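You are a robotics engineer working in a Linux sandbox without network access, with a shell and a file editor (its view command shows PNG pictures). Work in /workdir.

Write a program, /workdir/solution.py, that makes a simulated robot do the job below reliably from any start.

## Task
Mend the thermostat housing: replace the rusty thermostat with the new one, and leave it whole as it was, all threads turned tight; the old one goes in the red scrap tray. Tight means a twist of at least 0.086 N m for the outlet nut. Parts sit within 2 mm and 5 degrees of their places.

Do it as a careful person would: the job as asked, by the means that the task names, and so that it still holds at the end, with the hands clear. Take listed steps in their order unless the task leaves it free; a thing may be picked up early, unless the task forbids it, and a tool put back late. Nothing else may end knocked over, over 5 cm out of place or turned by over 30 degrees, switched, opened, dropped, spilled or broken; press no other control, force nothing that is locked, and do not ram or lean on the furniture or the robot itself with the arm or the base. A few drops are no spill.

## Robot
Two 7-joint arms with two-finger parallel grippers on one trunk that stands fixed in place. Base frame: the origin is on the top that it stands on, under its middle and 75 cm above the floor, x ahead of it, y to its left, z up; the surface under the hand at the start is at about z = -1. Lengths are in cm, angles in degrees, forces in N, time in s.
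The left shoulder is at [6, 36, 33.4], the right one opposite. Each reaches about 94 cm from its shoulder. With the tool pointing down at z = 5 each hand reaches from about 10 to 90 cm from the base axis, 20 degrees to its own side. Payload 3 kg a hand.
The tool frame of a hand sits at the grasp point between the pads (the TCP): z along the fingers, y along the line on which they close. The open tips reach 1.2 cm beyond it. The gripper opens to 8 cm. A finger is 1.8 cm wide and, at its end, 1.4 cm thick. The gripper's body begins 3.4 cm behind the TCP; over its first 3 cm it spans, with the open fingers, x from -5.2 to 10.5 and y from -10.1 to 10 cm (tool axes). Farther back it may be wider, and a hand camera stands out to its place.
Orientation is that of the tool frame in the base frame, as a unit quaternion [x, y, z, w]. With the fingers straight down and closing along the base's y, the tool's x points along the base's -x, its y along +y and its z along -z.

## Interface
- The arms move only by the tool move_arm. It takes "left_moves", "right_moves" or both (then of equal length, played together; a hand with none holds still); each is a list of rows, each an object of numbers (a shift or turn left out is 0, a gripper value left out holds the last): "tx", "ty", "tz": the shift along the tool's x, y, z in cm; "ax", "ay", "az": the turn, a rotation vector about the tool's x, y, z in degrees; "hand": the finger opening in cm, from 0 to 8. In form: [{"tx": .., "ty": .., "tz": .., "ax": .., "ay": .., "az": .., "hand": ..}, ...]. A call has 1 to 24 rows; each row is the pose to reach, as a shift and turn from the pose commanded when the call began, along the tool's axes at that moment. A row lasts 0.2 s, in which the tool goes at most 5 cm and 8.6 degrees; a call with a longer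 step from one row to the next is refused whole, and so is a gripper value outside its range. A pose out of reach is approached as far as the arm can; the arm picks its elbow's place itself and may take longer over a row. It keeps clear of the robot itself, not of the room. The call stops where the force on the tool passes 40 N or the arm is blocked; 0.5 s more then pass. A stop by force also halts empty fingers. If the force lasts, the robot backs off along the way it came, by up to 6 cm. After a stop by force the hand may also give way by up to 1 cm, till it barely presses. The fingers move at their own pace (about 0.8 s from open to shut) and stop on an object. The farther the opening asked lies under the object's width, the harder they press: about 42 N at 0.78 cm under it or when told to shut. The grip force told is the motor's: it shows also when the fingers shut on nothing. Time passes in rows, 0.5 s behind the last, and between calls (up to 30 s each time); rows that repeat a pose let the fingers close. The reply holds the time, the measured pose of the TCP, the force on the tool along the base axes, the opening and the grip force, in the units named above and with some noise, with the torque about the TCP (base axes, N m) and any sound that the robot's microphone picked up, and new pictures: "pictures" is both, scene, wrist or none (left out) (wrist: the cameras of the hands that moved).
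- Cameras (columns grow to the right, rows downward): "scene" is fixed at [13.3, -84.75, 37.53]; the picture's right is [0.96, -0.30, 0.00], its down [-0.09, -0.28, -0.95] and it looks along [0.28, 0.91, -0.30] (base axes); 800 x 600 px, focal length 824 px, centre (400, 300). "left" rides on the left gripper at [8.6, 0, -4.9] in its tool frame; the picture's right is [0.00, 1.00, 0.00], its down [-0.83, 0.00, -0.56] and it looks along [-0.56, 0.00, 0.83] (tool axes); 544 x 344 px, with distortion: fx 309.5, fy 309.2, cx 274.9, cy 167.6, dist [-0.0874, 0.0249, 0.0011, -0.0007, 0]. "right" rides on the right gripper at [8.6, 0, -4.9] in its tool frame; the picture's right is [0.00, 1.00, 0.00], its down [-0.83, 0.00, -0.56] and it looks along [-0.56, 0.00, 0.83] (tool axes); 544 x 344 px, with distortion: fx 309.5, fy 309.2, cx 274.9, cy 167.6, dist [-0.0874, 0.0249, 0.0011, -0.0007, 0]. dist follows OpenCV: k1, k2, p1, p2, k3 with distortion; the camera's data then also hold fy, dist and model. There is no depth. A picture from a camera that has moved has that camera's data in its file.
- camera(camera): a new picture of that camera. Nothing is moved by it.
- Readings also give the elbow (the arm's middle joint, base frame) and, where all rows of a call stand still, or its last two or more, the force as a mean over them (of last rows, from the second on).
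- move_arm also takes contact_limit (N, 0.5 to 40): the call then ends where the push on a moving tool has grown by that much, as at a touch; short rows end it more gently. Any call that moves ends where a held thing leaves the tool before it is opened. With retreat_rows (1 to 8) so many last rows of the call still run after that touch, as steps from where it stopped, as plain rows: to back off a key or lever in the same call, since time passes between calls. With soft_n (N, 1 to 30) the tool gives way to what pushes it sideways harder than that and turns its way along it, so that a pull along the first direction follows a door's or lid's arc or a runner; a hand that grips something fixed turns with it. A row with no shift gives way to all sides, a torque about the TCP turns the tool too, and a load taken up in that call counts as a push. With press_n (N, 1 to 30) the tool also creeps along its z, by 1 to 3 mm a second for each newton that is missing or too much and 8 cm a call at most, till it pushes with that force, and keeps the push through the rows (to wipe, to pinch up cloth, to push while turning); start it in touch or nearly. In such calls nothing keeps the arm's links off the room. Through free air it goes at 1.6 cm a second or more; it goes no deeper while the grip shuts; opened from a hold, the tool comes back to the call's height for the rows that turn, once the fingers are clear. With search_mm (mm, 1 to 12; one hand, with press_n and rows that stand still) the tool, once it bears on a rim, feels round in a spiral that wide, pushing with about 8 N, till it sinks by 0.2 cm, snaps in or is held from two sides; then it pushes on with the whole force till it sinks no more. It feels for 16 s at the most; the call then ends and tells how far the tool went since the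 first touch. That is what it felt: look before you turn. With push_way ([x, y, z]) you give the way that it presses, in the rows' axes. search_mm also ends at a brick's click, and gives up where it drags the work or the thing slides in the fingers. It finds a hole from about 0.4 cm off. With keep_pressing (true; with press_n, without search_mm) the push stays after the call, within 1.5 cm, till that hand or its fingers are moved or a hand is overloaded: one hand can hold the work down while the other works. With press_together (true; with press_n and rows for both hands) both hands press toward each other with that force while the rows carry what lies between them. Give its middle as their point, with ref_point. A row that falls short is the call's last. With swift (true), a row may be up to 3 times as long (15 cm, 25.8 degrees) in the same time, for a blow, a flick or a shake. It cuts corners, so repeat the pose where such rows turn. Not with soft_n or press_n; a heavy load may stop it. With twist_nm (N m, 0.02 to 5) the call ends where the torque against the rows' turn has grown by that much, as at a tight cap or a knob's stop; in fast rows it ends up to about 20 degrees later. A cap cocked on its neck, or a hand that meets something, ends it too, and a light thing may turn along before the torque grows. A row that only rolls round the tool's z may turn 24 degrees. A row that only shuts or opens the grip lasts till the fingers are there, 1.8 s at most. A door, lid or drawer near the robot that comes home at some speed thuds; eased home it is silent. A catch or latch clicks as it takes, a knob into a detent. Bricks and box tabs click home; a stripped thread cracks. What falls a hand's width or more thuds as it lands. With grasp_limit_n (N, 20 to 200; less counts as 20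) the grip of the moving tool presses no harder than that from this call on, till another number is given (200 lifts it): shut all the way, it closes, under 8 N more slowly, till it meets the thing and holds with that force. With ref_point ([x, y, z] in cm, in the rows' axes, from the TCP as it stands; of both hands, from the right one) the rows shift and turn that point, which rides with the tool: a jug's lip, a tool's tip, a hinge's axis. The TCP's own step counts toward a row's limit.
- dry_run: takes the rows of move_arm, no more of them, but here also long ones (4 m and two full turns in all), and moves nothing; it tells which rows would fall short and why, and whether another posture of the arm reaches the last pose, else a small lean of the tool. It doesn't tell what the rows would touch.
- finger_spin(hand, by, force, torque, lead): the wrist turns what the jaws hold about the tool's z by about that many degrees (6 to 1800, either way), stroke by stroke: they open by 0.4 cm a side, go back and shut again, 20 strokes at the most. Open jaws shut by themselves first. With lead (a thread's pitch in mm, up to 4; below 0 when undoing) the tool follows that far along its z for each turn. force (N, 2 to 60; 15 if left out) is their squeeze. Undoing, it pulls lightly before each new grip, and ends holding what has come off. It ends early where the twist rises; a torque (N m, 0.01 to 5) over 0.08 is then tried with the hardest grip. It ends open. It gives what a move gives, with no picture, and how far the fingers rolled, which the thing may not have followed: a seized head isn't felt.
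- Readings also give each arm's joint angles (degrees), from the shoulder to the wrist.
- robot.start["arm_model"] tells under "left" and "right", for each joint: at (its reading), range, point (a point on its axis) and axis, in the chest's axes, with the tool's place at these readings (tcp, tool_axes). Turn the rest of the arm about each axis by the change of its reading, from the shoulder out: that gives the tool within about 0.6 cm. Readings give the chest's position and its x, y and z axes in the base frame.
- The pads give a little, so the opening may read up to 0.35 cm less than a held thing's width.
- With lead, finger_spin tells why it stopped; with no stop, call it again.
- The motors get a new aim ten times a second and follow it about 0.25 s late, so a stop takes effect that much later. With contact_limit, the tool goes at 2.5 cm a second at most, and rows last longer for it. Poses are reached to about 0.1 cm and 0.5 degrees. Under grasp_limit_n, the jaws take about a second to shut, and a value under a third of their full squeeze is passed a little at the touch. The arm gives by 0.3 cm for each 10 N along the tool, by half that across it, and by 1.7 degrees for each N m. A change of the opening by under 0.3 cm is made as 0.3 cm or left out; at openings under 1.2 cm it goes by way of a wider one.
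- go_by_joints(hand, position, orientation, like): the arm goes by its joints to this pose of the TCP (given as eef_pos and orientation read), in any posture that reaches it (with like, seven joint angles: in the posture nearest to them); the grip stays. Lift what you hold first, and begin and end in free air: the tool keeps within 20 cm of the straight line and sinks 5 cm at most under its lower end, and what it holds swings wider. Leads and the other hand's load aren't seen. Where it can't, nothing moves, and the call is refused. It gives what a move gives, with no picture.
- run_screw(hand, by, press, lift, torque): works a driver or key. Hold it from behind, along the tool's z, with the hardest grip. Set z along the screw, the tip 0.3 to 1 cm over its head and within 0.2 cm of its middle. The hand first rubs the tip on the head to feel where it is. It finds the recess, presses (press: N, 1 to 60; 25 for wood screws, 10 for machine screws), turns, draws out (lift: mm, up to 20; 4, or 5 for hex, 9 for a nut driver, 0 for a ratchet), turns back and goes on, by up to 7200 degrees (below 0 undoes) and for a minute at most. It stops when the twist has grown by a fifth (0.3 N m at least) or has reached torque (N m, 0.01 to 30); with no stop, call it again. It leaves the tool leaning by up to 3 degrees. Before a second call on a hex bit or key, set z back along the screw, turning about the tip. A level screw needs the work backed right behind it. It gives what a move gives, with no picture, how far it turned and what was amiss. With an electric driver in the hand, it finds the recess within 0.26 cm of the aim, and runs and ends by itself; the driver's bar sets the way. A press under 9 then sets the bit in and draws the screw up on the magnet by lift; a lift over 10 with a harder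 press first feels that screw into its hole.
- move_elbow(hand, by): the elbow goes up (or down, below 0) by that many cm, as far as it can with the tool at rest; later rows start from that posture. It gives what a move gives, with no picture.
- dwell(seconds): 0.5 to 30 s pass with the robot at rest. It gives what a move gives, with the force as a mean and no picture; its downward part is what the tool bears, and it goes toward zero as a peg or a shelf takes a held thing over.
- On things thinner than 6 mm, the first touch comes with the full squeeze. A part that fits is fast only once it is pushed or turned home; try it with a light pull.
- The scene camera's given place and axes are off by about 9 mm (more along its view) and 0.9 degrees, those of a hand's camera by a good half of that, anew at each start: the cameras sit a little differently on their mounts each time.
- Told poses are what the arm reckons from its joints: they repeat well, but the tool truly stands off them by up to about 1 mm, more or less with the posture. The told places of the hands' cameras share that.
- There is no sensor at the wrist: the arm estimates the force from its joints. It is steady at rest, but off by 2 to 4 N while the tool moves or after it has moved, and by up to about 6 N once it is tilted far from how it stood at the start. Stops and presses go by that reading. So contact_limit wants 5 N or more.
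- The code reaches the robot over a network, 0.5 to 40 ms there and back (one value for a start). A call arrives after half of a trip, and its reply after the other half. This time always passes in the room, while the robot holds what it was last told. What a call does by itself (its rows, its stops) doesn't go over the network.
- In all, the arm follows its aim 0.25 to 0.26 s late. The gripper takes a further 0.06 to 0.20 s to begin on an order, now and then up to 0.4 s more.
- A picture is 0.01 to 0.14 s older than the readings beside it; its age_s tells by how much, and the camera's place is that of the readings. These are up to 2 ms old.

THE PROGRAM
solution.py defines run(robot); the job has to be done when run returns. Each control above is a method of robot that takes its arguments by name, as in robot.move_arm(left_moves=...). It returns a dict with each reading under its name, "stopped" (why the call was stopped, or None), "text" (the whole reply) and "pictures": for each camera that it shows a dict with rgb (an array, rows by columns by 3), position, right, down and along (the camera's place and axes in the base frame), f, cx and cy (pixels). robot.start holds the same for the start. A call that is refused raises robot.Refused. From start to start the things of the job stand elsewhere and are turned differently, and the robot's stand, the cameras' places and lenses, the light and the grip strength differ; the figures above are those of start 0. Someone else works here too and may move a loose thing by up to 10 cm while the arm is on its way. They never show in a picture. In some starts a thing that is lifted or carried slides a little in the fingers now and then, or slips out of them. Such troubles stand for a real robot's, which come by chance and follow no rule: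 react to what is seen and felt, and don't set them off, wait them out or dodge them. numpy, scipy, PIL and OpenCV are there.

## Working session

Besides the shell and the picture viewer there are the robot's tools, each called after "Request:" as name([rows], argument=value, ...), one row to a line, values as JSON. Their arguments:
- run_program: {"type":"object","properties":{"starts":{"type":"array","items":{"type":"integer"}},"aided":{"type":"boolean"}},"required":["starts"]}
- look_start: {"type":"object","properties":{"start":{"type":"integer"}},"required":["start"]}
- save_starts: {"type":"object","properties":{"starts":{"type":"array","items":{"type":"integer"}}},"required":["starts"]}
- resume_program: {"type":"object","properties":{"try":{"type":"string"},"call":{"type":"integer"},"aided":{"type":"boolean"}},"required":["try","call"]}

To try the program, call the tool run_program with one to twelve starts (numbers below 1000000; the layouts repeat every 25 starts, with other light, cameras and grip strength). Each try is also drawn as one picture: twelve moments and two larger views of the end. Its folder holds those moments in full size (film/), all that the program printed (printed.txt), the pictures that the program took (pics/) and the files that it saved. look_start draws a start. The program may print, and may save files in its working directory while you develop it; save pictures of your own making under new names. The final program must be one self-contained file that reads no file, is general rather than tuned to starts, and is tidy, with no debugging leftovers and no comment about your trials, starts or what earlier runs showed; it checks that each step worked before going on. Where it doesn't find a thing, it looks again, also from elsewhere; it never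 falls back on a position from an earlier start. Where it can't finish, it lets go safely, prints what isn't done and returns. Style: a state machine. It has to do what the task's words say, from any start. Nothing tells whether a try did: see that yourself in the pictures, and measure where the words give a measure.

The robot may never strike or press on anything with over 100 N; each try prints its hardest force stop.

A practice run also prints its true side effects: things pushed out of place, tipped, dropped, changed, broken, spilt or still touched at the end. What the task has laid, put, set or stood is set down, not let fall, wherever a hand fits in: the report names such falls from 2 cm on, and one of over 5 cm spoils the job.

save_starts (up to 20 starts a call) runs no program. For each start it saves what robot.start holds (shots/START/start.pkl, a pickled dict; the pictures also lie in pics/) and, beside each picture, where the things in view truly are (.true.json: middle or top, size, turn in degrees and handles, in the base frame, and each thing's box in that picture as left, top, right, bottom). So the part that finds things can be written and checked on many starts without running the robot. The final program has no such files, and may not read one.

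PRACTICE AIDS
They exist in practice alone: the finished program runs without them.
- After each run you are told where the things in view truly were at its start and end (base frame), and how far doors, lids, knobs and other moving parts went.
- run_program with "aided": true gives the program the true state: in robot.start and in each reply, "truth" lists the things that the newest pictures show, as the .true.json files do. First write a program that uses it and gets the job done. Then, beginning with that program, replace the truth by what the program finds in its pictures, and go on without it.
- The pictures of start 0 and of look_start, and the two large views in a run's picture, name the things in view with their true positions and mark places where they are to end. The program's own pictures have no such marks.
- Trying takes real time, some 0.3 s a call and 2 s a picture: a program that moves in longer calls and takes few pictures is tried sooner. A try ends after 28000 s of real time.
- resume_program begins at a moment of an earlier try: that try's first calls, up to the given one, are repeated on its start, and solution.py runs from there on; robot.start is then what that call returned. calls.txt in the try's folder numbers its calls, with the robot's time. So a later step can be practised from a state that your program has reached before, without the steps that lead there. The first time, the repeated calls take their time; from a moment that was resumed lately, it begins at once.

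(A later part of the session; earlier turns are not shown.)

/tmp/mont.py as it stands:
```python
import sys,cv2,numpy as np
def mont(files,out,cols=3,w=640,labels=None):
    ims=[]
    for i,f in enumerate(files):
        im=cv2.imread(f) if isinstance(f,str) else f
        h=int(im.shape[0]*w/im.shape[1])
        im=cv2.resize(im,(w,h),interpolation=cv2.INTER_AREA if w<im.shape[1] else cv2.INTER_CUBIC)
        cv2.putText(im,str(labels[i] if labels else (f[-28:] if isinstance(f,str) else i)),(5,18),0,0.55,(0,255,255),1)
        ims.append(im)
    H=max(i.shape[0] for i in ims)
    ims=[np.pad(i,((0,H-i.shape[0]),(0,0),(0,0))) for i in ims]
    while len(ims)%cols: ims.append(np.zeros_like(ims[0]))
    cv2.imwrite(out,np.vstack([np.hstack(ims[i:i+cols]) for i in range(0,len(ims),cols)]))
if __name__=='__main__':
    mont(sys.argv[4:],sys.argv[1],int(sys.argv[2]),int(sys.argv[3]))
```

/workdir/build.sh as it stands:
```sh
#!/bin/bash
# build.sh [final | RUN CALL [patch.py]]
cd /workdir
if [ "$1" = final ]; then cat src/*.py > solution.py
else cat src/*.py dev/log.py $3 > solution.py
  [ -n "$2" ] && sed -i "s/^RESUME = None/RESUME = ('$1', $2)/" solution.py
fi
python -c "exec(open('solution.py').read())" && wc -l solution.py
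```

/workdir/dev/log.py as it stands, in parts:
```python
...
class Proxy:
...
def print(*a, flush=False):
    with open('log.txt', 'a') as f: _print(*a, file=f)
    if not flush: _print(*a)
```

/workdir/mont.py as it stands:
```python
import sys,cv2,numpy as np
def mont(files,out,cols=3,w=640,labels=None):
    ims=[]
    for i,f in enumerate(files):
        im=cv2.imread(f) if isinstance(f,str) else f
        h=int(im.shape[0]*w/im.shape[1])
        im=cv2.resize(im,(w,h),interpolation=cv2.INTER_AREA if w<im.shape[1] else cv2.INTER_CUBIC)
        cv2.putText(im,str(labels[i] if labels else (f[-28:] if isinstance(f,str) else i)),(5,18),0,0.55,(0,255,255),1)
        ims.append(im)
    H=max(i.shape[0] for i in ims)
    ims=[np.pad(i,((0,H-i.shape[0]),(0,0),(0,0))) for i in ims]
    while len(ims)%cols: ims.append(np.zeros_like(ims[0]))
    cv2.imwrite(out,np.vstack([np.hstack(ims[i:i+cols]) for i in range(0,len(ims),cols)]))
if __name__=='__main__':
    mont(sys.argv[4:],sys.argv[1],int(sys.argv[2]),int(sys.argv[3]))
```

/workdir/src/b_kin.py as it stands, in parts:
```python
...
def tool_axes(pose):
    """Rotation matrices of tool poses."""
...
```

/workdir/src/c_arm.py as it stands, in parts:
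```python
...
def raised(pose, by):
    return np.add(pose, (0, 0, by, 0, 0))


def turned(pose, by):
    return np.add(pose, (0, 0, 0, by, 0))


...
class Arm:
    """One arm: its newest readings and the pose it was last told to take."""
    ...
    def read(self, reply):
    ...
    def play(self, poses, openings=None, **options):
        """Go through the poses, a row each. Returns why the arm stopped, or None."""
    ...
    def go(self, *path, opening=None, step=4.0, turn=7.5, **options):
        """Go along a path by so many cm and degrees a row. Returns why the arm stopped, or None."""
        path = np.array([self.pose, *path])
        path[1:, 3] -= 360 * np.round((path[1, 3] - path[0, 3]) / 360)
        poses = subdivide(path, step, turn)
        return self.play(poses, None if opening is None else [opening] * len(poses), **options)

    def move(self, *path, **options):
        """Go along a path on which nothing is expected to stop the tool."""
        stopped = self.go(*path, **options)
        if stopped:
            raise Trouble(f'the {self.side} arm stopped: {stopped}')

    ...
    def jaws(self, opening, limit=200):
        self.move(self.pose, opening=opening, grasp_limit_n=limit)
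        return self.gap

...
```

```bash
cd /workdir && cat > dev/tr.sh <<'EOF'
#!/bin/bash
# tr.sh run k before after : the log round the k-th trouble
f=/workdir/runs/$1/log.txt; n=$(grep -n "TROUBLE" $f | sed -n "$2p" | cut -d: -f1); sed -n "$((n>$3?n-$3:1)),$((n+$4))p" $f | cut -c1-${5:-210}
EOF
chmod +x dev/tr.sh; dev/tr.sh 028_start6 1 10 22; echo ...; dev/tr.sh 028_start6 3 10 3; echo; dev/tr.sh 028_start8 1 8 3; echo; dev/tr.sh 028_start17 1 10 12
```

```text
 118    229   check_hold nut 0.7 gap 1.26 fit [0.01 0.   1.49] [0. 0. 0.] hold [ 0.01 -0.    1.53]  err [ 0.03 -0.05 -0.07] 0.1 tilt 0
 119    231   go [0.03 0.03 0.08] F [1.8 0.6 2.9] 1.26
 123    234   sees nut True 0.96 [37.   16.09 -0.05] -102.89 err [ 0.    0.09 -0.  ] 1.1 tilt 0
 123    234  undo_nut ========= cpu 16
 126    240   approach left [  20.1     1.27   13.65 -170.95    0.  ] cost l3 l3 l3 r3 q [  40.   -7.   30.  161.    7.   25. -108.]
 127    240   sees housing True 0.93 [25.03  2.09 -0.05] 69.03 err [0.01 0.14 0.05] 0.0 tilt 0
 129    242   sees housing True 0.86 [25.02  2.07 -0.05] 68.95 err [-0.01  0.13  0.05] -0.0 tilt 0
 130    242   settle [ 0.03 -0.01 -0.04] [0.11 0.22] F [2.  0.4 0.7]
 136    247   settle [ 0.02 -0.02 -0.03] [0.11 0.22] F [2.3 0.3 0.2]
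 139    250      !! move_arm stops so far: 1, the hardest at 40 N | stopped in row 2 (left hand): the force on the tool passed its limit at 40 N (the readings are from after the stop); the commanded pose is now
 139    250    TROUBLE in wrench_nut the left arm stopped: stopped in row 2 (left hand): the force on the tool passed its limit at 40 N (the readings are from after the stop); the commanded pose is now the meas
UNDO_NUT: the left arm stopped: stopped in row 2 (left hand): the force on the tool passed its limit at 40 N (the readings are from after the stop); the commanded pose is now the measured one
 139    250  recover ========= cpu 17
 141    252  undo_nut ========= cpu 17
 144    255   approach left [  20.08    1.29   13.65 -171.05    0.  ] cost l3 l1 l3 r3 q [  39.   -7.   31.  161.    8.   25. -108.]
 145    255   sees housing True 0.92 [25.01  2.11 -0.05] 68.99 err [-0.01  0.07  0.05] -0.0 tilt 0
 147    256   sees housing True 0.88 [25.02  2.1  -0.05] 69.01 err [-0.    0.05  0.05] 0.0 tilt 0
 148    257   settle [ 0.01  0.01 -0.04] [0.05 0.22] F [ 1.9 -0.1 -1.4]
 150    259   settle [-0.   -0.   -0.02] [0.05 0.22] F [ 1.6  0.7 -0.4]
 153    262      !! move_arm stops so far: 2, the hardest at 40 N | stopped in row 2 (left hand): the force on the tool passed its limit at 40 N (the readings are from after the stop); the commanded pose is now
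 153    262    TROUBLE in wrench_nut the left arm stopped: stopped in row 2 (left hand): the force on the tool passed its limit at 40 N (the readings are from after the stop); the commanded pose is now the meas
UNDO_NUT: the left arm stopped: stopped in row 2 (left hand): the force on the tool passed its limit at 40 N (the readings are from after the stop); the commanded pose is now the measured one
 153    262  recover ========= cpu 17
 155    264  undo_nut ========= cpu 17
 158    266   approach left [  20.08    1.31   13.65 -170.99    0.  ] cost l3 l1 l3 r3 q [  38.   -7.   32.  161.    8.   25. -109.]
 159    266   sees housing True 0.93 [24.99  2.13 -0.05] 68.8 err [-0.04  0.09  0.05] 0.8 tilt 0
 161    268   sees housing True 0.89 [25.02  2.09 -0.05] 68.73 err [-0.01  0.05  0.05] 0.7 tilt 0
 162    268   settle [ 0.02 -0.    0.03] [0.21 0.22] F [ 4.  -0.7  1. ]
 164    270   settle [ 0.01 -0.    0.02] [0.21 0.22] F [2.  0.3 0.2]
 172    280   wrench_nut 30 0.0 err [-0.01  0.07  0.01] 29.5 tilt 0 hyaw [-21.0]
 177    306   sees housing True 0.83 [24.99  2.11 -0.05] 69.16 err [-0.03  0.07  0.05] 0.2 tilt 0
 182    332   sees housing True 0.71 [24.93  2.18 -0.05] 68.97 err [0.01 0.14 0.05] -0.0 tilt 0
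 187    362   sees housing True 0.8 [24.86  2.17 -0.05] 69.62 err [-0.06  0.13  0.05] 0.6 tilt 0
...
 451    762   settle [-0.01 -0.   -0.05] [-0.25 -0.47] F [ 1.5 -0.1 -1. ]
 452    763   go [-0.03  0.02  0.1 ] F [0.6 1.8 4.5] 1.26
 453    763   check_hold nut 0.96 gap 1.26 fit [ 0.   -0.    1.55] [ 0.  0. -0.] hold [ 0.   -0.    1.52]  err [-0.03 -0.01 -0.07] -0.4 tilt 0
 455    766   go [ 0.03  0.02 -0.15] F [ 0.6  0.3 -6.9] 1.26
 456    768   go [ 0.03 -0.    0.01] F [ 2.5  3.5 -2.6] 1.26
 458    770  tighten_nut ========= cpu 36
 463    795   sees housing True 0.93 [24.74  2.21 -0.05] 70.04 err [-0.07  0.07  0.05] 0.0 tilt 0
 468    821   sees housing True 0.95 [24.79  2.23 -0.05] 69.79 err [-0.03 -0.01  0.05] -0.2 tilt 0
 473    847   sees housing True 0.94 [24.75  2.19 -0.05] 69.68 err [-0.07  0.05  0.05] 0.7 tilt 0
 476    850      !! move_arm stops so far: 3, the hardest at 52 N | stopped in row 2 (left hand): the force on the tool passed its limit at 52 N (the readings are from after the stop); the commanded pose is now
 476    850    TROUBLE in wrench_nut the left arm stopped: stopped in row 2 (left hand): the force on the tool passed its limit at 52 N (the readings are from after the stop); the commanded pose is now the meas
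TIGHTEN_NUT: the left arm stopped: stopped in row 2 (left hand): the force on the tool passed its limit at 52 N (the readings are from after the stop); the commanded pose is now the measured one
 476    850  recover ========= cpu 36
 478    853  tighten_nut ========= cpu 36

 735   1159   sees housing True 0.81 [24.83 -3.66 -1.02] -26.32 err [ 0.08  0.03 -0.02] -0.3 tilt 0
 745   1171   wrench_nut -60 0.0 err [ 0.07 -0.11 -0.05] -29.9 tilt 0 hyaw [-117.0]
 746   1171   sees housing True 0.85 [24.87 -3.63 -1.02] -26.23 err [ 0.02  0.07 -0.02] 0.8 tilt 0
 756   1183   wrench_nut -60 0.0 err [-0.03 -0.18  0.05] -29.6 tilt 0 hyaw [-117.0]
 757   1183   sees housing True 0.86 [24.88 -3.6  -1.02] -26.92 err [ 0.02  0.1  -0.02] 0.1 tilt 0
 767   1194   wrench_nut -60 0.0 err [-0.11 -0.12 -0.02] -29.9 tilt 0 hyaw [-117.0]
 768   1194   sees housing True 0.84 [24.86 -3.62 -1.02] -26.69 err [ 0.    0.08 -0.02] 0.3 tilt 0
 771   1198      !! move_arm head pan, tilt: [-9.9, 70.1] | stops so far: 1, the hardest at 40 N | stopped in row 2 (left hand): the force on the tool passed its limit at 40 N (the readings are from after the s
 771   1198    TROUBLE in wrench_nut the left arm stopped: stopped in row 2 (left hand): the force on the tool passed its limit at 40 N (the readings are from after the stop); the commanded pose is now the meas
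TIGHTEN_NUT: the left arm stopped: stopped in row 2 (left hand): the force on the tool passed its limit at 40 N (the readings are from after the stop); the commanded pose is now the measured one
 771   1198  recover ========= cpu 44
 773   1200  tighten_nut ========= cpu 44

 343   1030   check_hold new thermostat 0.0 gap 2.01 fit [-0.25  0.05  4.87] [0.3 8.4 0. ] hold [ 0.03 -0.    4.31]  err [ 0.1  -0.03 -0.01] 0.4 tilt 0
 347   1033    sees housing True 0.86 [26.08 11.01 -0.65] -28.68 err [ 0.02 -0.06  0.05] 0.3 tilt 0
 347   1033   sits new thermostat True 0.94 [-0.02 -0.03  0.02] 0.26 err [0.08 0.01 0.03] 0.3 tilt 0
 347   1033  fit_outlet ========= cpu 31
 347   1033    take_up left
 353   1046   approach left [  26.08   11.01   10.15 -118.68   15.  ] cost l2 l2 l14 l2 l2 r1 r1 l19 q [ 58.  -4.  -6. 165. -30.  29. -39.]
 354   1046   sees housing True 0.92 [26.09 11.05 -0.65] -28.74 err [ 0.03 -0.02  0.05] 0.3 tilt 0
 356   1047   sees housing True 0.9 [26.08 11.03 -0.65] -28.73 err [ 0.02 -0.05  0.05] 0.3 tilt 0
 357   1048   settle [ 0.06 -0.02 -0.03] [-0.27 -0.15] F [ 1.6 -0.5  0.9]
 358   1049     !! move_arm stopped in row 4 (left hand): the force on the tool changed by as much as was asked; the commanded pose now lies on the row's line, as far along as the tool got
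 358   1049   TROUBLE in fit_outlet the left arm stopped: stopped in row 4 (left hand): the force on the tool changed by as much as was asked; the commanded pose now lies on the row's line, as far along as the 
FIT_OUTLET: the left arm stopped: stopped in row 4 (left hand): the force on the tool changed by as much as was asked; the commanded pose now lies on the row's line, as far along as the tool got
 358   1049  recover ========= cpu 37
 360   1051  fit_outlet ========= cpu 37
 363   1058   approach left [  26.08   11.03   10.15 -118.73   15.  ] cost l2 l2 l2 l2 l2 r1 r1 q [ 58.  -4.  -5. 165. -29.  29. -40.]
 364   1058   sees housing True 0.91 [26.09 11.04 -0.65] -28.72 err [ 0.03 -0.03  0.05] 0.3 tilt 0
 366   1059   sees housing True 0.91 [26.1  11.04 -0.65] -28.71 err [ 0.04 -0.03  0.05] 0.3 tilt 0
 368   1061   settle [-0.03  0.01 -0.01] [-0.03  0.16] F [ 1.9 -1.1 -1.5]
 369   1062     !! move_arm stopped in row 4 (left hand): the force on the tool changed by as much as was asked; the commanded pose now lies on the row's line, as far along as the tool got
 369   1062   TROUBLE in fit_outlet the left arm stopped: stopped in row 4 (left hand): the force on the tool changed by as much as was asked; the commanded pose now lies on the row's line, as far along as the 
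FIT_OUTLET: the left arm stopped: stopped in row 4 (left hand): the force on the tool changed by as much as was asked; the commanded pose now lies on the row's line, as far along as the tool got
 369   1062  recover ========= cpu 42
 371   1064  fit_outlet ========= cpu 42
```

```bash
cd /workdir && grep -n "fit_new ====" -A16 runs/028_start5/log.txt | head -18 | cut -c1-200; echo; grep -E "====|approach|take_up" runs/028_start17/log.txt | head -50 | cut -c1-170; sed -n 220,224p runs/028_start5/calls.txt | cut -c1-200
```

```text
137: 308    605  fit_new ========= cpu 32
138- 308    605    take_up right
139- 314    616   approach right [10.62 -9.84 10.44  1.38 42.  ] cost r11 r1 r5 l3 l2 r4 q [ 57.  -2.   5. 165.  48.  53.  20.]
140- 315    616   sees new thermostat True 1.0 [ 10.39 -10.04  -0.36] 0.38 err [0.09 0.06 0.02] 0.4 tilt 0
141- 317    618   sees new thermostat True 0.99 [ 10.34 -10.09  -0.36] -0.19 err [0.04 0.01 0.02] -0.2 tilt 0
142- 319    619   settle [-0.06  0.02 -0.02] [0.08 0.31] F [-1.9 -0.9  1.1]
143- 321    621   settle [-0.05 -0.01 -0.01] [0.08 0.31] F [-3.8  0.3  0.4]
144- 323    622   grasp new thermostat 1.97 40.0 [-3.17 -0.    3.38] F [-3.8  0.2  0.4]
145- 325    623   check_hold new thermostat 0.89 gap 1.97 fit [-3.16  0.    3.42] [-0.2  0.7  0.3] hold [-3.17 -0.    3.38]  err [0.05 0.03 0.07] -0.2 tilt 0
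146- 328    626   approach right [ 16.93 -13.     5.77  -0.11  42.31] cost r2 q [ 50.   9.  -0. 160.  42.  50.  10.]
147- 329    626   check_hold new thermostat 0.91 gap 1.97 fit [-3.14  0.01  3.43] [-0.   0.6  0.1] hold [-3.17 -0.    3.38]  err [ 0.07 -0.05  0.04] -0.2 tilt 0
148- 331    627   check_hold new thermostat 0.91 gap 1.97 fit [-3.15  0.01  3.4 ] [-0.1  0.5  0.3] hold [-3.17 -0.    3.38]  err [ 0.02 -0.08 -0.01] -0.2 tilt 0
149- 332    629   go [-0.   -0.02  0.13] F [-4.1 -1.4  3.8] 1.97
150- 336    632   sees new thermostat True 1.0 [ 16.94 -13.07  -0.36] -0.67 err [0.04 0.03 0.02] 0.3 tilt 0
151- 337    632    dry: right hand would fall short: row 5 (row 5: the arm would meet the robot's body; short by 0.2 cm and 71.0 degrees; another posture of the arm reaches the last po
152- 340    637   approach right [ 16.94 -13.07   6.24  39.33  30.  ] cost r0 r1 r2 l1 l2 q [ 60.   5.   1. 162.  15.  42.   7.]
153- 341    637   sees new thermostat True 0.99 [ 16.91 -13.08  -0.36] -0.71 err [0.01 0.02 0.02] 0.3 tilt 0

   0      0  survey ========= cpu 0
  14     17  calibrate ========= cpu 3
  14     17   take_up right
  21     36    approach right [15.97 10.6  13.48 65.    0.  ] cost r1 q [ 62.   9.  15. 142.  -4.  30.  16.]
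  26     40    approach right [ 16.23  10.64  13.48 100.     0.  ] cost r1 q [ 62.   9.  15. 142.  -4.  30. -19.]
  31     45    approach right [ 16.55  11.07  13.48 180.     0.  ] cost r1 q [ 52.  10.  25. 141.  -8.  30. -97.]
  33     46  undo_nut ========= cpu 4
  36     54   approach right [ 16.14  11.13  13.05 170.03   0.  ] cost r3 r2 r0 r1 q [ 53.  10.  24. 141.  -8.  30. -86.]
  51     66   approach right [ 25.97  11.02  13.39 169.89   0.12] cost r3 q [ 48.  14.  18. 135.  -8.  32. -97.]
  62     75   approach right [ 30.35   8.59  13.05 150.28   0.  ] cost r2 q [ 46.  13.  15. 136.  -6.  31. -84.]
 108    333   approach right [23.98 -4.9  13.07 98.1   0.2 ] cost r8 r20 q [ 44.  -7.  17. 164.   4.  24. -41.]
 116    344  undo_nut ========= cpu 14
 119    348   approach right [26.   16.04 13.05 90.5   0.  ] cost r2 r2 r2 l229 q [ 47.  21.  21. 125. -13.  36. -13.]
 169    615   approach right [ 33.99  18.98  13.05 218.11   0.17] cost r12 r20 q [  25.   35.   40.  111.  -32.   45. -134.]
 177    625  undo_nut ========= cpu 17
 181    633   approach right [21.84  8.48 13.05 31.28  0.  ] cost r2 r2 q [ 50.   9.  20. 143.  -6.  29.  44.]
 231    901   approach right [ 28.95  -7.98  13.06 -21.1    0.08] cost r8 r20 q [ 41.  -7.  11. 163.   3.  23.  70.]
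 239    911  undo_nut ========= cpu 21
 239    911  remove_outlet ========= cpu 21
 242    915   approach right [ 26.07  11.07  13.05 -28.65   0.  ] cost r1 q [ 48.  14.  18. 135.  -8.  32. 101.]
 255    928   approach right [ 42.01  22.01  13.4  -28.6    0.08] cost r5 r18 q [ 47.  38.  13.  95. -11.  48.  93.]
 263    937  scrap_old ========= cpu 23
 266    941   approach right [ 26.1   11.06  10.15 -28.64   0.  ] cost r1 r7 r1 l13 l227 q [ 51.  18.  15. 135. -10.  28. 102.]
 279    952   approach right [25.56 29.34 12.85 76.67  0.11] cost r14 r25 q [ 46.  42.  32.  94. -27.  51.  13.]
 287    961  fit_new ========= cpu 25
 287    961    take_up left
 299    987   approach left [ 11.56 -20.8   10.15 -99.37   0.  ] cost r24 r1 r16 l3 l1 r12 q [ 72.  25.  12. 123.  -9.  33.  -9.]
 302    990    approach left [ 11.49 -20.41  13.35 -80.     0.  ] cost l6 l3 r5 q [ 75.  20.  10. 124.  -5.  36.   8.]
 307    993    approach left [  12.2   -16.84   13.35 -100.      0.  ] cost l6 l1 r2 q [ 69.  16.  13. 131.  -6.  33. -12.]
 312    998    approach left [  15.6   -20.94   13.35 -180.      0.  ] cost l3 l2 r2 q [ 56.  24.  24. 121. -15.  38. -90.]
 314    999    take_up left
 320   1009   approach left [  11.51  -20.86   10.15 -101.95    0.  ] cost l15 l2 r16 l17 q [ 73.  25.  12. 122.  -9.  33. -11.]
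 334   1022   approach left [ 26.11  11.01  12.96 -28.3   -0.16] cost l25 l30 q [ 54. -13.  -3. 171.  -2.  23.  25.]
 347   1033  fit_outlet ========= cpu 31
 347   1033    take_up left
 353   1046   approach left [  26.08   11.01   10.15 -118.68   15.  ] cost l2 l2 l14 l2 l2 r1 r1 l19 q [ 58.  -4.  -6. 165. -30.  29. -39.]
 358   1049  recover ========= cpu 37
 360   1051  fit_outlet ========= cpu 37
 363   1058   approach left [  26.08   11.03   10.15 -118.73   15.  ] cost l2 l2 l2 l2 l2 r1 r1 q [ 58.  -4.  -5. 165. -29.  29. -40.]
 369   1062  recover ========= cpu 42
 371   1064  fit_outlet ========= cpu 42
 374   1072   approach left [  26.1    11.04   10.15 -118.71   15.  ] cost l2 l2 l2 l2 l2 r1 r1 q [ 57.  -4.  -4. 164. -29.  29. -39.]
 379   1075  recover ========= cpu 48
 381   1077  fit_outlet ========= cpu 48
 384   1085   approach left [  26.1    11.05   10.15 -118.72   15.  ] cost l2 l2 l2 l2 l2 r1 r1 q [ 56.  -4.  -3. 165. -29.  29. -39.]
 389   1088  recover ========= cpu 54
 391   1090  fit_outlet ========= cpu 54
 394   1098   approach left [  26.09   11.06   10.15 -118.7    15.  ] cost l2 l2 l2 l2 l2 r1 r1 q [ 55.  -4.  -2. 164. -29.  29. -39.]
 400   1102  recover ========= cpu 61
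 402   1104  fit_outlet ========= cpu 61
220 502.9 s move_arm
221 505.8 s move_arm
222 505.8 s camera
223 511.1 s move_arm
224 512.5 s dry_run
```

```bash
cd /workdir && cat > dev/p2.py <<'EOF'
def run(robot):
    global P
    P = Proxy(robot)
    a = Arm(P, 'left')
    p = a.pose.copy()
    def st(): return f'{a.position[2]-p[2]:.2f}/{a.force[2]:.0f}'
    print(a.joints, a.gap)
    for step in (0.1, 0.2):
        o = []
        for k in range(8):
            s = a.go(raised(a.pose, -step)); o.append(st() + ('!' if s else ''))
            if a.force[2] > 25 or s: break
        for k in range(3): a.read(robot.dwell(seconds=0.5)); o.append('d' + st())
        print(step, *o)
        a.jaws(1.85); a.move(p); a.jaws(0, 26)
    for d in (0.3, 0.45, 0.6):
        s = a.go(raised(a.pose, -d), step=0.08); print(d, st(), s)
        a.jaws(1.85); a.move(p); a.jaws(0, 26)
    s = a.play([p] * 4, press_n=12, keep_pressing=True); print('press', st(), s, a.reply['text'].split('\n')[-1][-200:], a.reply['clock'])
    s = a.play([turned(p, -15)], press_n=12, keep_pressing=True); print('press', st(), s, a.reply['clock'])
    s = a.play([turned(p, -30)]); print('plain', st(), s, a.reply['clock'])
    s = a.play([turned(p, -45)]); print('plain', st(), s, a.reply['clock'])
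EOF
./build.sh "" "" dev/p2.py
```

```text
1652 solution.py
```

Request:
resume_program(try="028_start6", call=475, aided=true)

```text
start 6: the program ran to its end; ended at 887 s after 39 calls; force stops 4, the hardest at 44 N; side effects: th nut0 is still touched; picture: runs/029_start6/film.png
truly, at the start (base frame, cm): thermostat housing middle [7.6, -14.6, 4.1], turned -22.0 degrees; new thermostat middle [26.5, -10.4, 2.0], turned -109.0 degrees; water outlet middle [7.9, -12.7, 8.2], turned -22.0 degrees; outlet nut middle [9.3, -9.2, 7.7], turned -22.0 degrees; outlet nut middle [2.5, -14.5, 7.7], turned -22.0 degrees; outlet nut middle [10.5, -17.8, 7.7], turned -22.0 degrees; rusty thermostat middle [7.5, -13.8, 4.2], turned -22.0 degrees; scrap top [11.4, 13.3, 0.4], turned -81.0 degrees; leaflet middle [44.8, -17.0, 13.2], turned -87.0 degrees
truly, at the end (base frame, cm): thermostat housing middle [25.0, 1.4, 4.1], turned -20.0 degrees; new thermostat middle [24.7, 2.2, 4.2], turned -160.0 degrees; water outlet middle [25.2, 3.3, 8.2], turned -20.0 degrees; outlet nut middle [23.0, -17.1, 0.5], turned -14.0 degrees; outlet nut middle [15.0, -13.1, 0.5], turned 47.0 degrees; rusty thermostat middle [11.0, 15.3, 2.4], turned -151.0 degrees; scrap top [11.4, 13.3, 0.4], turned -81.0 degrees; red scrap tray middle [11.4, 13.3, 1.5], turned -81.0 degrees; leaflet middle [44.8, -17.0, 13.2], turned -87.0 degrees
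[ 26.2   2.   27.7 163.8  -4.   14.3 -21.9] 1.26
0.1 0.00/2 0.00/5 -0.01/10 -0.10/10 -0.15/12 -0.19/16 -0.19/22 -0.19/22 d-0.19/21 d-0.19/21 d-0.19/21
0.2 -0.07/7 -0.11/11 -0.18/-1! d-0.18/-2 d-0.18/-1 d-0.18/-2
0.3 -0.04/10 None
0.45 -0.09/11 None
0.6 -0.18/14 None
press -0.17/-2 stopped in row 3 (left hand): the force on the tool passed its limit at 44 N (the readings are from after the stop); the commanded pose is now the measured one stopped in row 3 (left hand): the force on the tool passed its limit at 44 N (the readings are from after the stop); the commanded pose is now the measured one 885.2
press -0.18/9 None 885.9
plain -0.19/10 None 886.6
plain -0.19/12 None 887.3
```

```bash
cd /workdir && cat > dev/p2.py <<'EOF'
def run(robot):
    global P
    P = Proxy(robot)
    a = Arm(P, 'right')
    p = a.pose.copy()
    a.move(raised(p, 4.5 - p[2]), step=1.0)
    o = []
    for k in range(16):
        s = a.go(raised(a.pose, -0.2), step=0.1); o.append(f'{a.position[2]:.2f}/{a.force}/{a.reply["right_ft_torque"]}' + ('!' if s else ''))
        if np.linalg.norm(a.force) > 14 or s: break
    print(*o[-5:], sep='\n')
    robot.camera(camera='scene'); robot.camera(camera='right')
EOF
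./build.sh "" "" dev/p2.py
```

```text
1642 solution.py
```

Request:
resume_program(try="028_start5", call=222, aided=true)

```text
start 5: the program crashed; ended at 523 s after 17 calls; force stops 0; side effects: th nut2 is still touched; picture: runs/030_start5/film.png
truly, at the start (base frame, cm): thermostat housing middle [18.1, 12.6, 3.8], turned -154.0 degrees; new thermostat middle [10.3, -10.1, 1.7], turned -71.0 degrees; water outlet middle [19.3, 11.1, 7.8], turned -154.0 degrees; outlet nut middle [20.9, 7.7, 7.4], turned -154.0 degrees; scrap top [29.1, 39.6, 0.0], turned -105.0 degrees; leaflet middle [44.5, -4.2, 12.9], turned -107.0 degrees; red scrap tray middle [29.1, 39.6, 1.1], turned -105.0 degrees
truly, at the end (base frame, cm): thermostat housing middle [21.1, 12.3, 3.8], turned -150.0 degrees; new thermostat middle [10.3, -10.1, 1.7], turned -71.0 degrees; water outlet middle [22.4, 11.0, 7.8], turned -150.0 degrees; outlet nut middle [21.9, -2.0, 0.2], turned -26.0 degrees; outlet nut middle [25.9, 1.9, 0.4], turned -84.0 degrees; scrap top [29.1, 39.6, 0.0], turned -105.0 degrees; leaflet middle [44.5, -4.2, 12.9], turned -107.0 degrees; red scrap tray middle [29.1, 39.6, 1.1], turned -105.0 degrees
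Traceback (most recent call last):
  File "solution.py", line 1641, in run
    print(*o[-5:], sep='\n')
    ~~~~~^^^^^^^^^^^^^^^^^^^
TypeError: print() got an unexpected keyword argument 'sep'
```

```bash
cd /workdir && sed -i "s/print(\*o\[-5:\], sep='\\\\n')/print('\\\\n'.join(o[-5:]))/" dev/p2.py && grep -n print dev/p2.py && ./build.sh "" "" dev/p2.py
```

```text
11:    print('\n'.join(o[-5:]))
1642 solution.py
```

Request:
resume_program(try="028_start5", call=222, aided=true)

```text
start 5: the program ran to its end; ended at 522 s after 18 calls; force stops 0; side effects: th outlet is still touched; th nut2 is still touched; picture: runs/031_start5/film.png
truly, at the start (base frame, cm): thermostat housing middle [18.1, 12.6, 3.8], turned -154.0 degrees; new thermostat middle [10.3, -10.1, 1.7], turned -71.0 degrees; water outlet middle [19.3, 11.1, 7.8], turned -154.0 degrees; outlet nut middle [20.9, 7.7, 7.4], turned -154.0 degrees; scrap top [29.1, 39.6, 0.0], turned -105.0 degrees; leaflet middle [44.5, -4.2, 12.9], turned -107.0 degrees; red scrap tray middle [29.1, 39.6, 1.1], turned -105.0 degrees
truly, at the end (base frame, cm): thermostat housing middle [21.1, 12.3, 3.8], turned -150.0 degrees; new thermostat middle [10.3, -10.1, 1.7], turned -71.0 degrees; water outlet middle [22.4, 11.0, 7.8], turned -150.0 degrees; outlet nut middle [21.9, -2.0, 0.2], turned -26.0 degrees; outlet nut middle [26.0, 2.2, 1.2], turned -84.0 degrees; scrap top [29.1, 39.6, 0.0], turned -105.0 degrees; leaflet middle [44.5, -4.2, 12.9], turned -107.0 degrees; red scrap tray middle [29.1, 39.6, 1.1], turned -105.0 degrees
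2.31/[-0.9 -0.7  0.5]/[0.17, -0.28, 0.03]
2.27/[-0.5 -0.7  4.7]/[0.38, -0.19, -0.01]
2.23/[-2.  -0.1 10.4]/[0.63, -0.17, 0.1]
2.19/[-1.7 -1.1 12.1]/[0.82, -0.07, 0.11]
2.14/[-1.6 -1.3 17.2]/[1.09, 0.0, 0.12]
```

```bash
cd /workdir && ls runs/031_start5/pics/ | tail; python -c "
import cv2,glob
f=sorted(glob.glob('runs/031_start5/pics/*scene.png'))[-1]; im=cv2.imread(f); print(im.shape)
cv2.imwrite('view/m.png',cv2.resize(im[200:480,200:600],None,fx=2.2,fy=2.2,interpolation=cv2.INTER_CUBIC))"
```

```text
263_right.json
263_right.png
280_scene.json
280_scene.png
281_right.json
281_right.png
(600, 800, 3)
```

View /workdir/view/m.png

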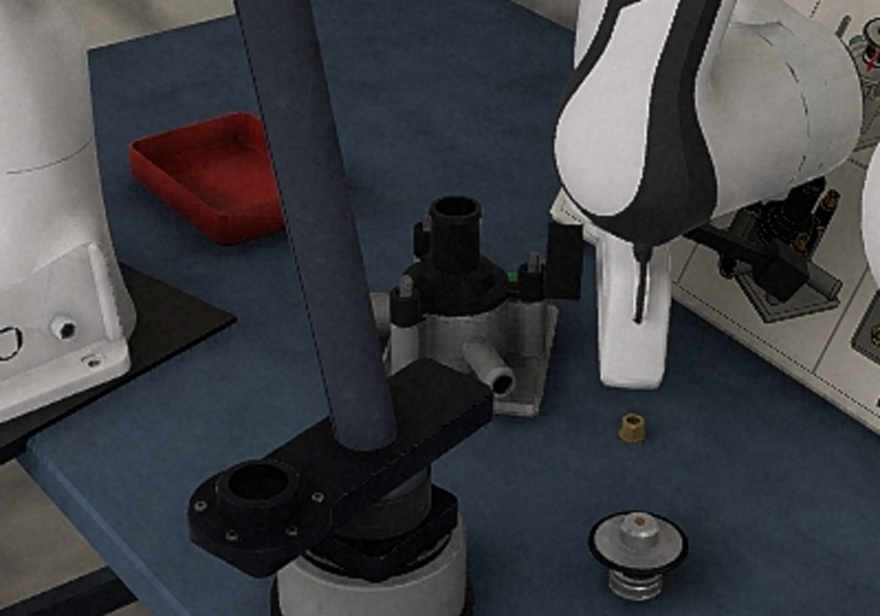

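```bash
cd /workdir && cat > dev/p2.py <<'EOF'
def run(robot):
    global P
    P = Proxy(robot)
    a = Arm(P, 'right')
    out = []
    for yaw in (-17, -60, -107, -197):
        a.move(np.array([32, -30, 20, yaw, 0.0]))
        pic = robot.camera(camera='scene')['pictures']['scene']
        out.append((a.frame, pic))
    pickle.dump(out, open('hand.pkl', 'wb'))
EOF
./build.sh "" "" dev/p2.py
```

```text
1640 solution.py
```

Request:
run_program(starts=[5], aided=true)

```text
start 5: the program crashed; ended at 6 s after 5 calls; force stops 0; side effects: none; picture: runs/032_start5/film.png
truly, at the start (base frame, cm): thermostat housing middle [18.1, 12.6, 3.8], turned -154.0 degrees; new thermostat middle [10.3, -10.1, 1.7], turned -71.0 degrees; water outlet middle [19.3, 11.1, 7.8], turned -154.0 degrees; outlet nut middle [20.9, 7.7, 7.4], turned -154.0 degrees; scrap top [29.1, 39.6, 0.0], turned -105.0 degrees; leaflet middle [44.5, -4.2, 12.9], turned -107.0 degrees; red scrap tray middle [29.1, 39.6, 1.1], turned -105.0 degrees
truly, at the end (base frame, cm): thermostat housing middle [18.1, 12.6, 3.8], turned -154.0 degrees; new thermostat middle [10.3, -10.1, 1.7], turned -71.0 degrees; water outlet middle [19.3, 11.1, 7.8], turned -154.0 degrees; outlet nut middle [20.9, 7.7, 7.4], turned -154.0 degrees; scrap top [29.1, 39.6, 0.0], turned -105.0 degrees; leaflet middle [44.5, -4.2, 12.9], turned -107.0 degrees; red scrap tray middle [29.1, 39.6, 1.1], turned -105.0 degrees
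Traceback (most recent call last):
  File "solution.py", line 1637, in run
    a.move(np.array([32, -30, 20, yaw, 0.0]))
    ~~~~~~^^^^^^^^^^^^^^^^^^^^^^^^^^^^^^^^^^^
  File "solution.py", line 264, in move
    raise Trouble(f'the {self.side} arm stopped: {stopped}')
<run_path>.Trouble: the right arm stopped: fell short
```

```bash
cd /workdir && ls runs/032_start5/pics; cat > /tmp/h.py <<'EOF'
exec(open('/workdir/dev/off.py').read())
ims=[]
fs=sorted(glob.glob('runs/032_start5/pics/*scene.png'))[1:]
for f,yaw in zip(fs,(-17,-60)):
    c=json.load(open(f[:-4]+'.json')); im=cv2.imread(f); k=3
    im=cv2.resize(np.uint8((im/255)**0.6*255),None,fx=k,fy=k,interpolation=cv2.INTER_CUBIC)
    R=np.column_stack([c['right'],c['down'],c['along']]); A=tool_axes([0,0,0,yaw,0]); t=np.array([32,-30,20.])
    def px(p):
        l=(A@np.array(p,float)+t-c['position'])@R; return tuple(np.int32((l[:2]/l[2]*c['f']+(c['cx'],c['cy'])+.5)*k))
    for x in range(-6,12,2):
        for z in range(-12,2,2): cv2.circle(im,px((x,0,z)),3 if x or z else 6,(0,0,255) if x else (0,255,0),-1)
    u,v=px((1,0,-6)); ims.append(im[v-360:v+360,u-450:u+450].copy())
mont(ims,'view/m.png',2,700,['-17','-60'])
EOF
python /tmp/h.py
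```

```text
000_left.json
000_left.png
000_right.json
000_right.png
000_scene.json
000_scene.png
002_scene.json
002_scene.png
004_scene.json
004_scene.png
```

View /workdir/view/m.png

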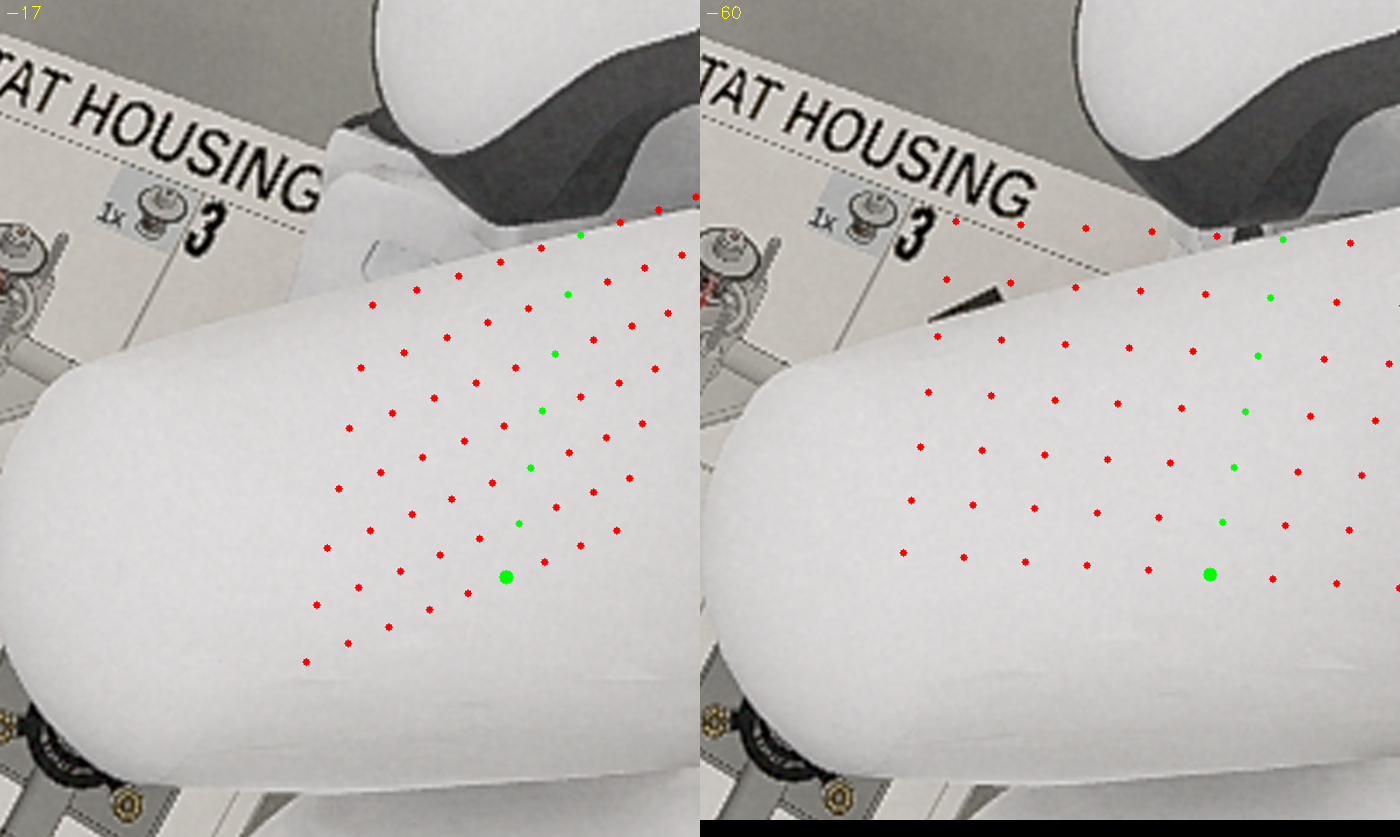

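```bash
cd /workdir && cat > /tmp/h.py <<'EOF'
exec(open('/workdir/dev/off.py').read())
ims=[]
for f,pose,plane in (('runs/031_start5/pics/280_scene.png',(26.19,1.72,2.14,125.85,0),'x'),('shots/0/pics/000_scene.png' if glob.glob('shots/0/pics/000_scene.png') else 'start0/pics/000_scene.png',(50.35,-26.3,27.68,0,0),'x')):
    c=json.load(open(f[:-4]+'.json')); im=cv2.imread(f); k=4 if pose[3] else 3
    im=cv2.resize(np.uint8((im/255)**0.5*255),None,fx=k,fy=k,interpolation=cv2.INTER_CUBIC)
    R=np.column_stack([c['right'],c['down'],c['along']]); A=tool_axes(pose); t=np.array(pose[:3])
    def px(p):
        l=(A@np.array(p,float)+t-c['position'])@R; return tuple(np.int32((l[:2]/l[2]*c['f']+(c['cx'],c['cy'])+.5)*k))
    for x in range(-6,12,2):
        for z in range(-12,2,2): cv2.circle(im,px((x,0,z)),2 if x or z else 5,(0,0,255) if x else (0,255,0),-1)
    u,v=px((1,0,-6)); ims.append(im[max(v-360,0):v+360,u-450:u+450].copy())
mont(ims,'view/m.png',2,640,['a','b'])
EOF
python /tmp/h.py
```

```text
(no output)
```

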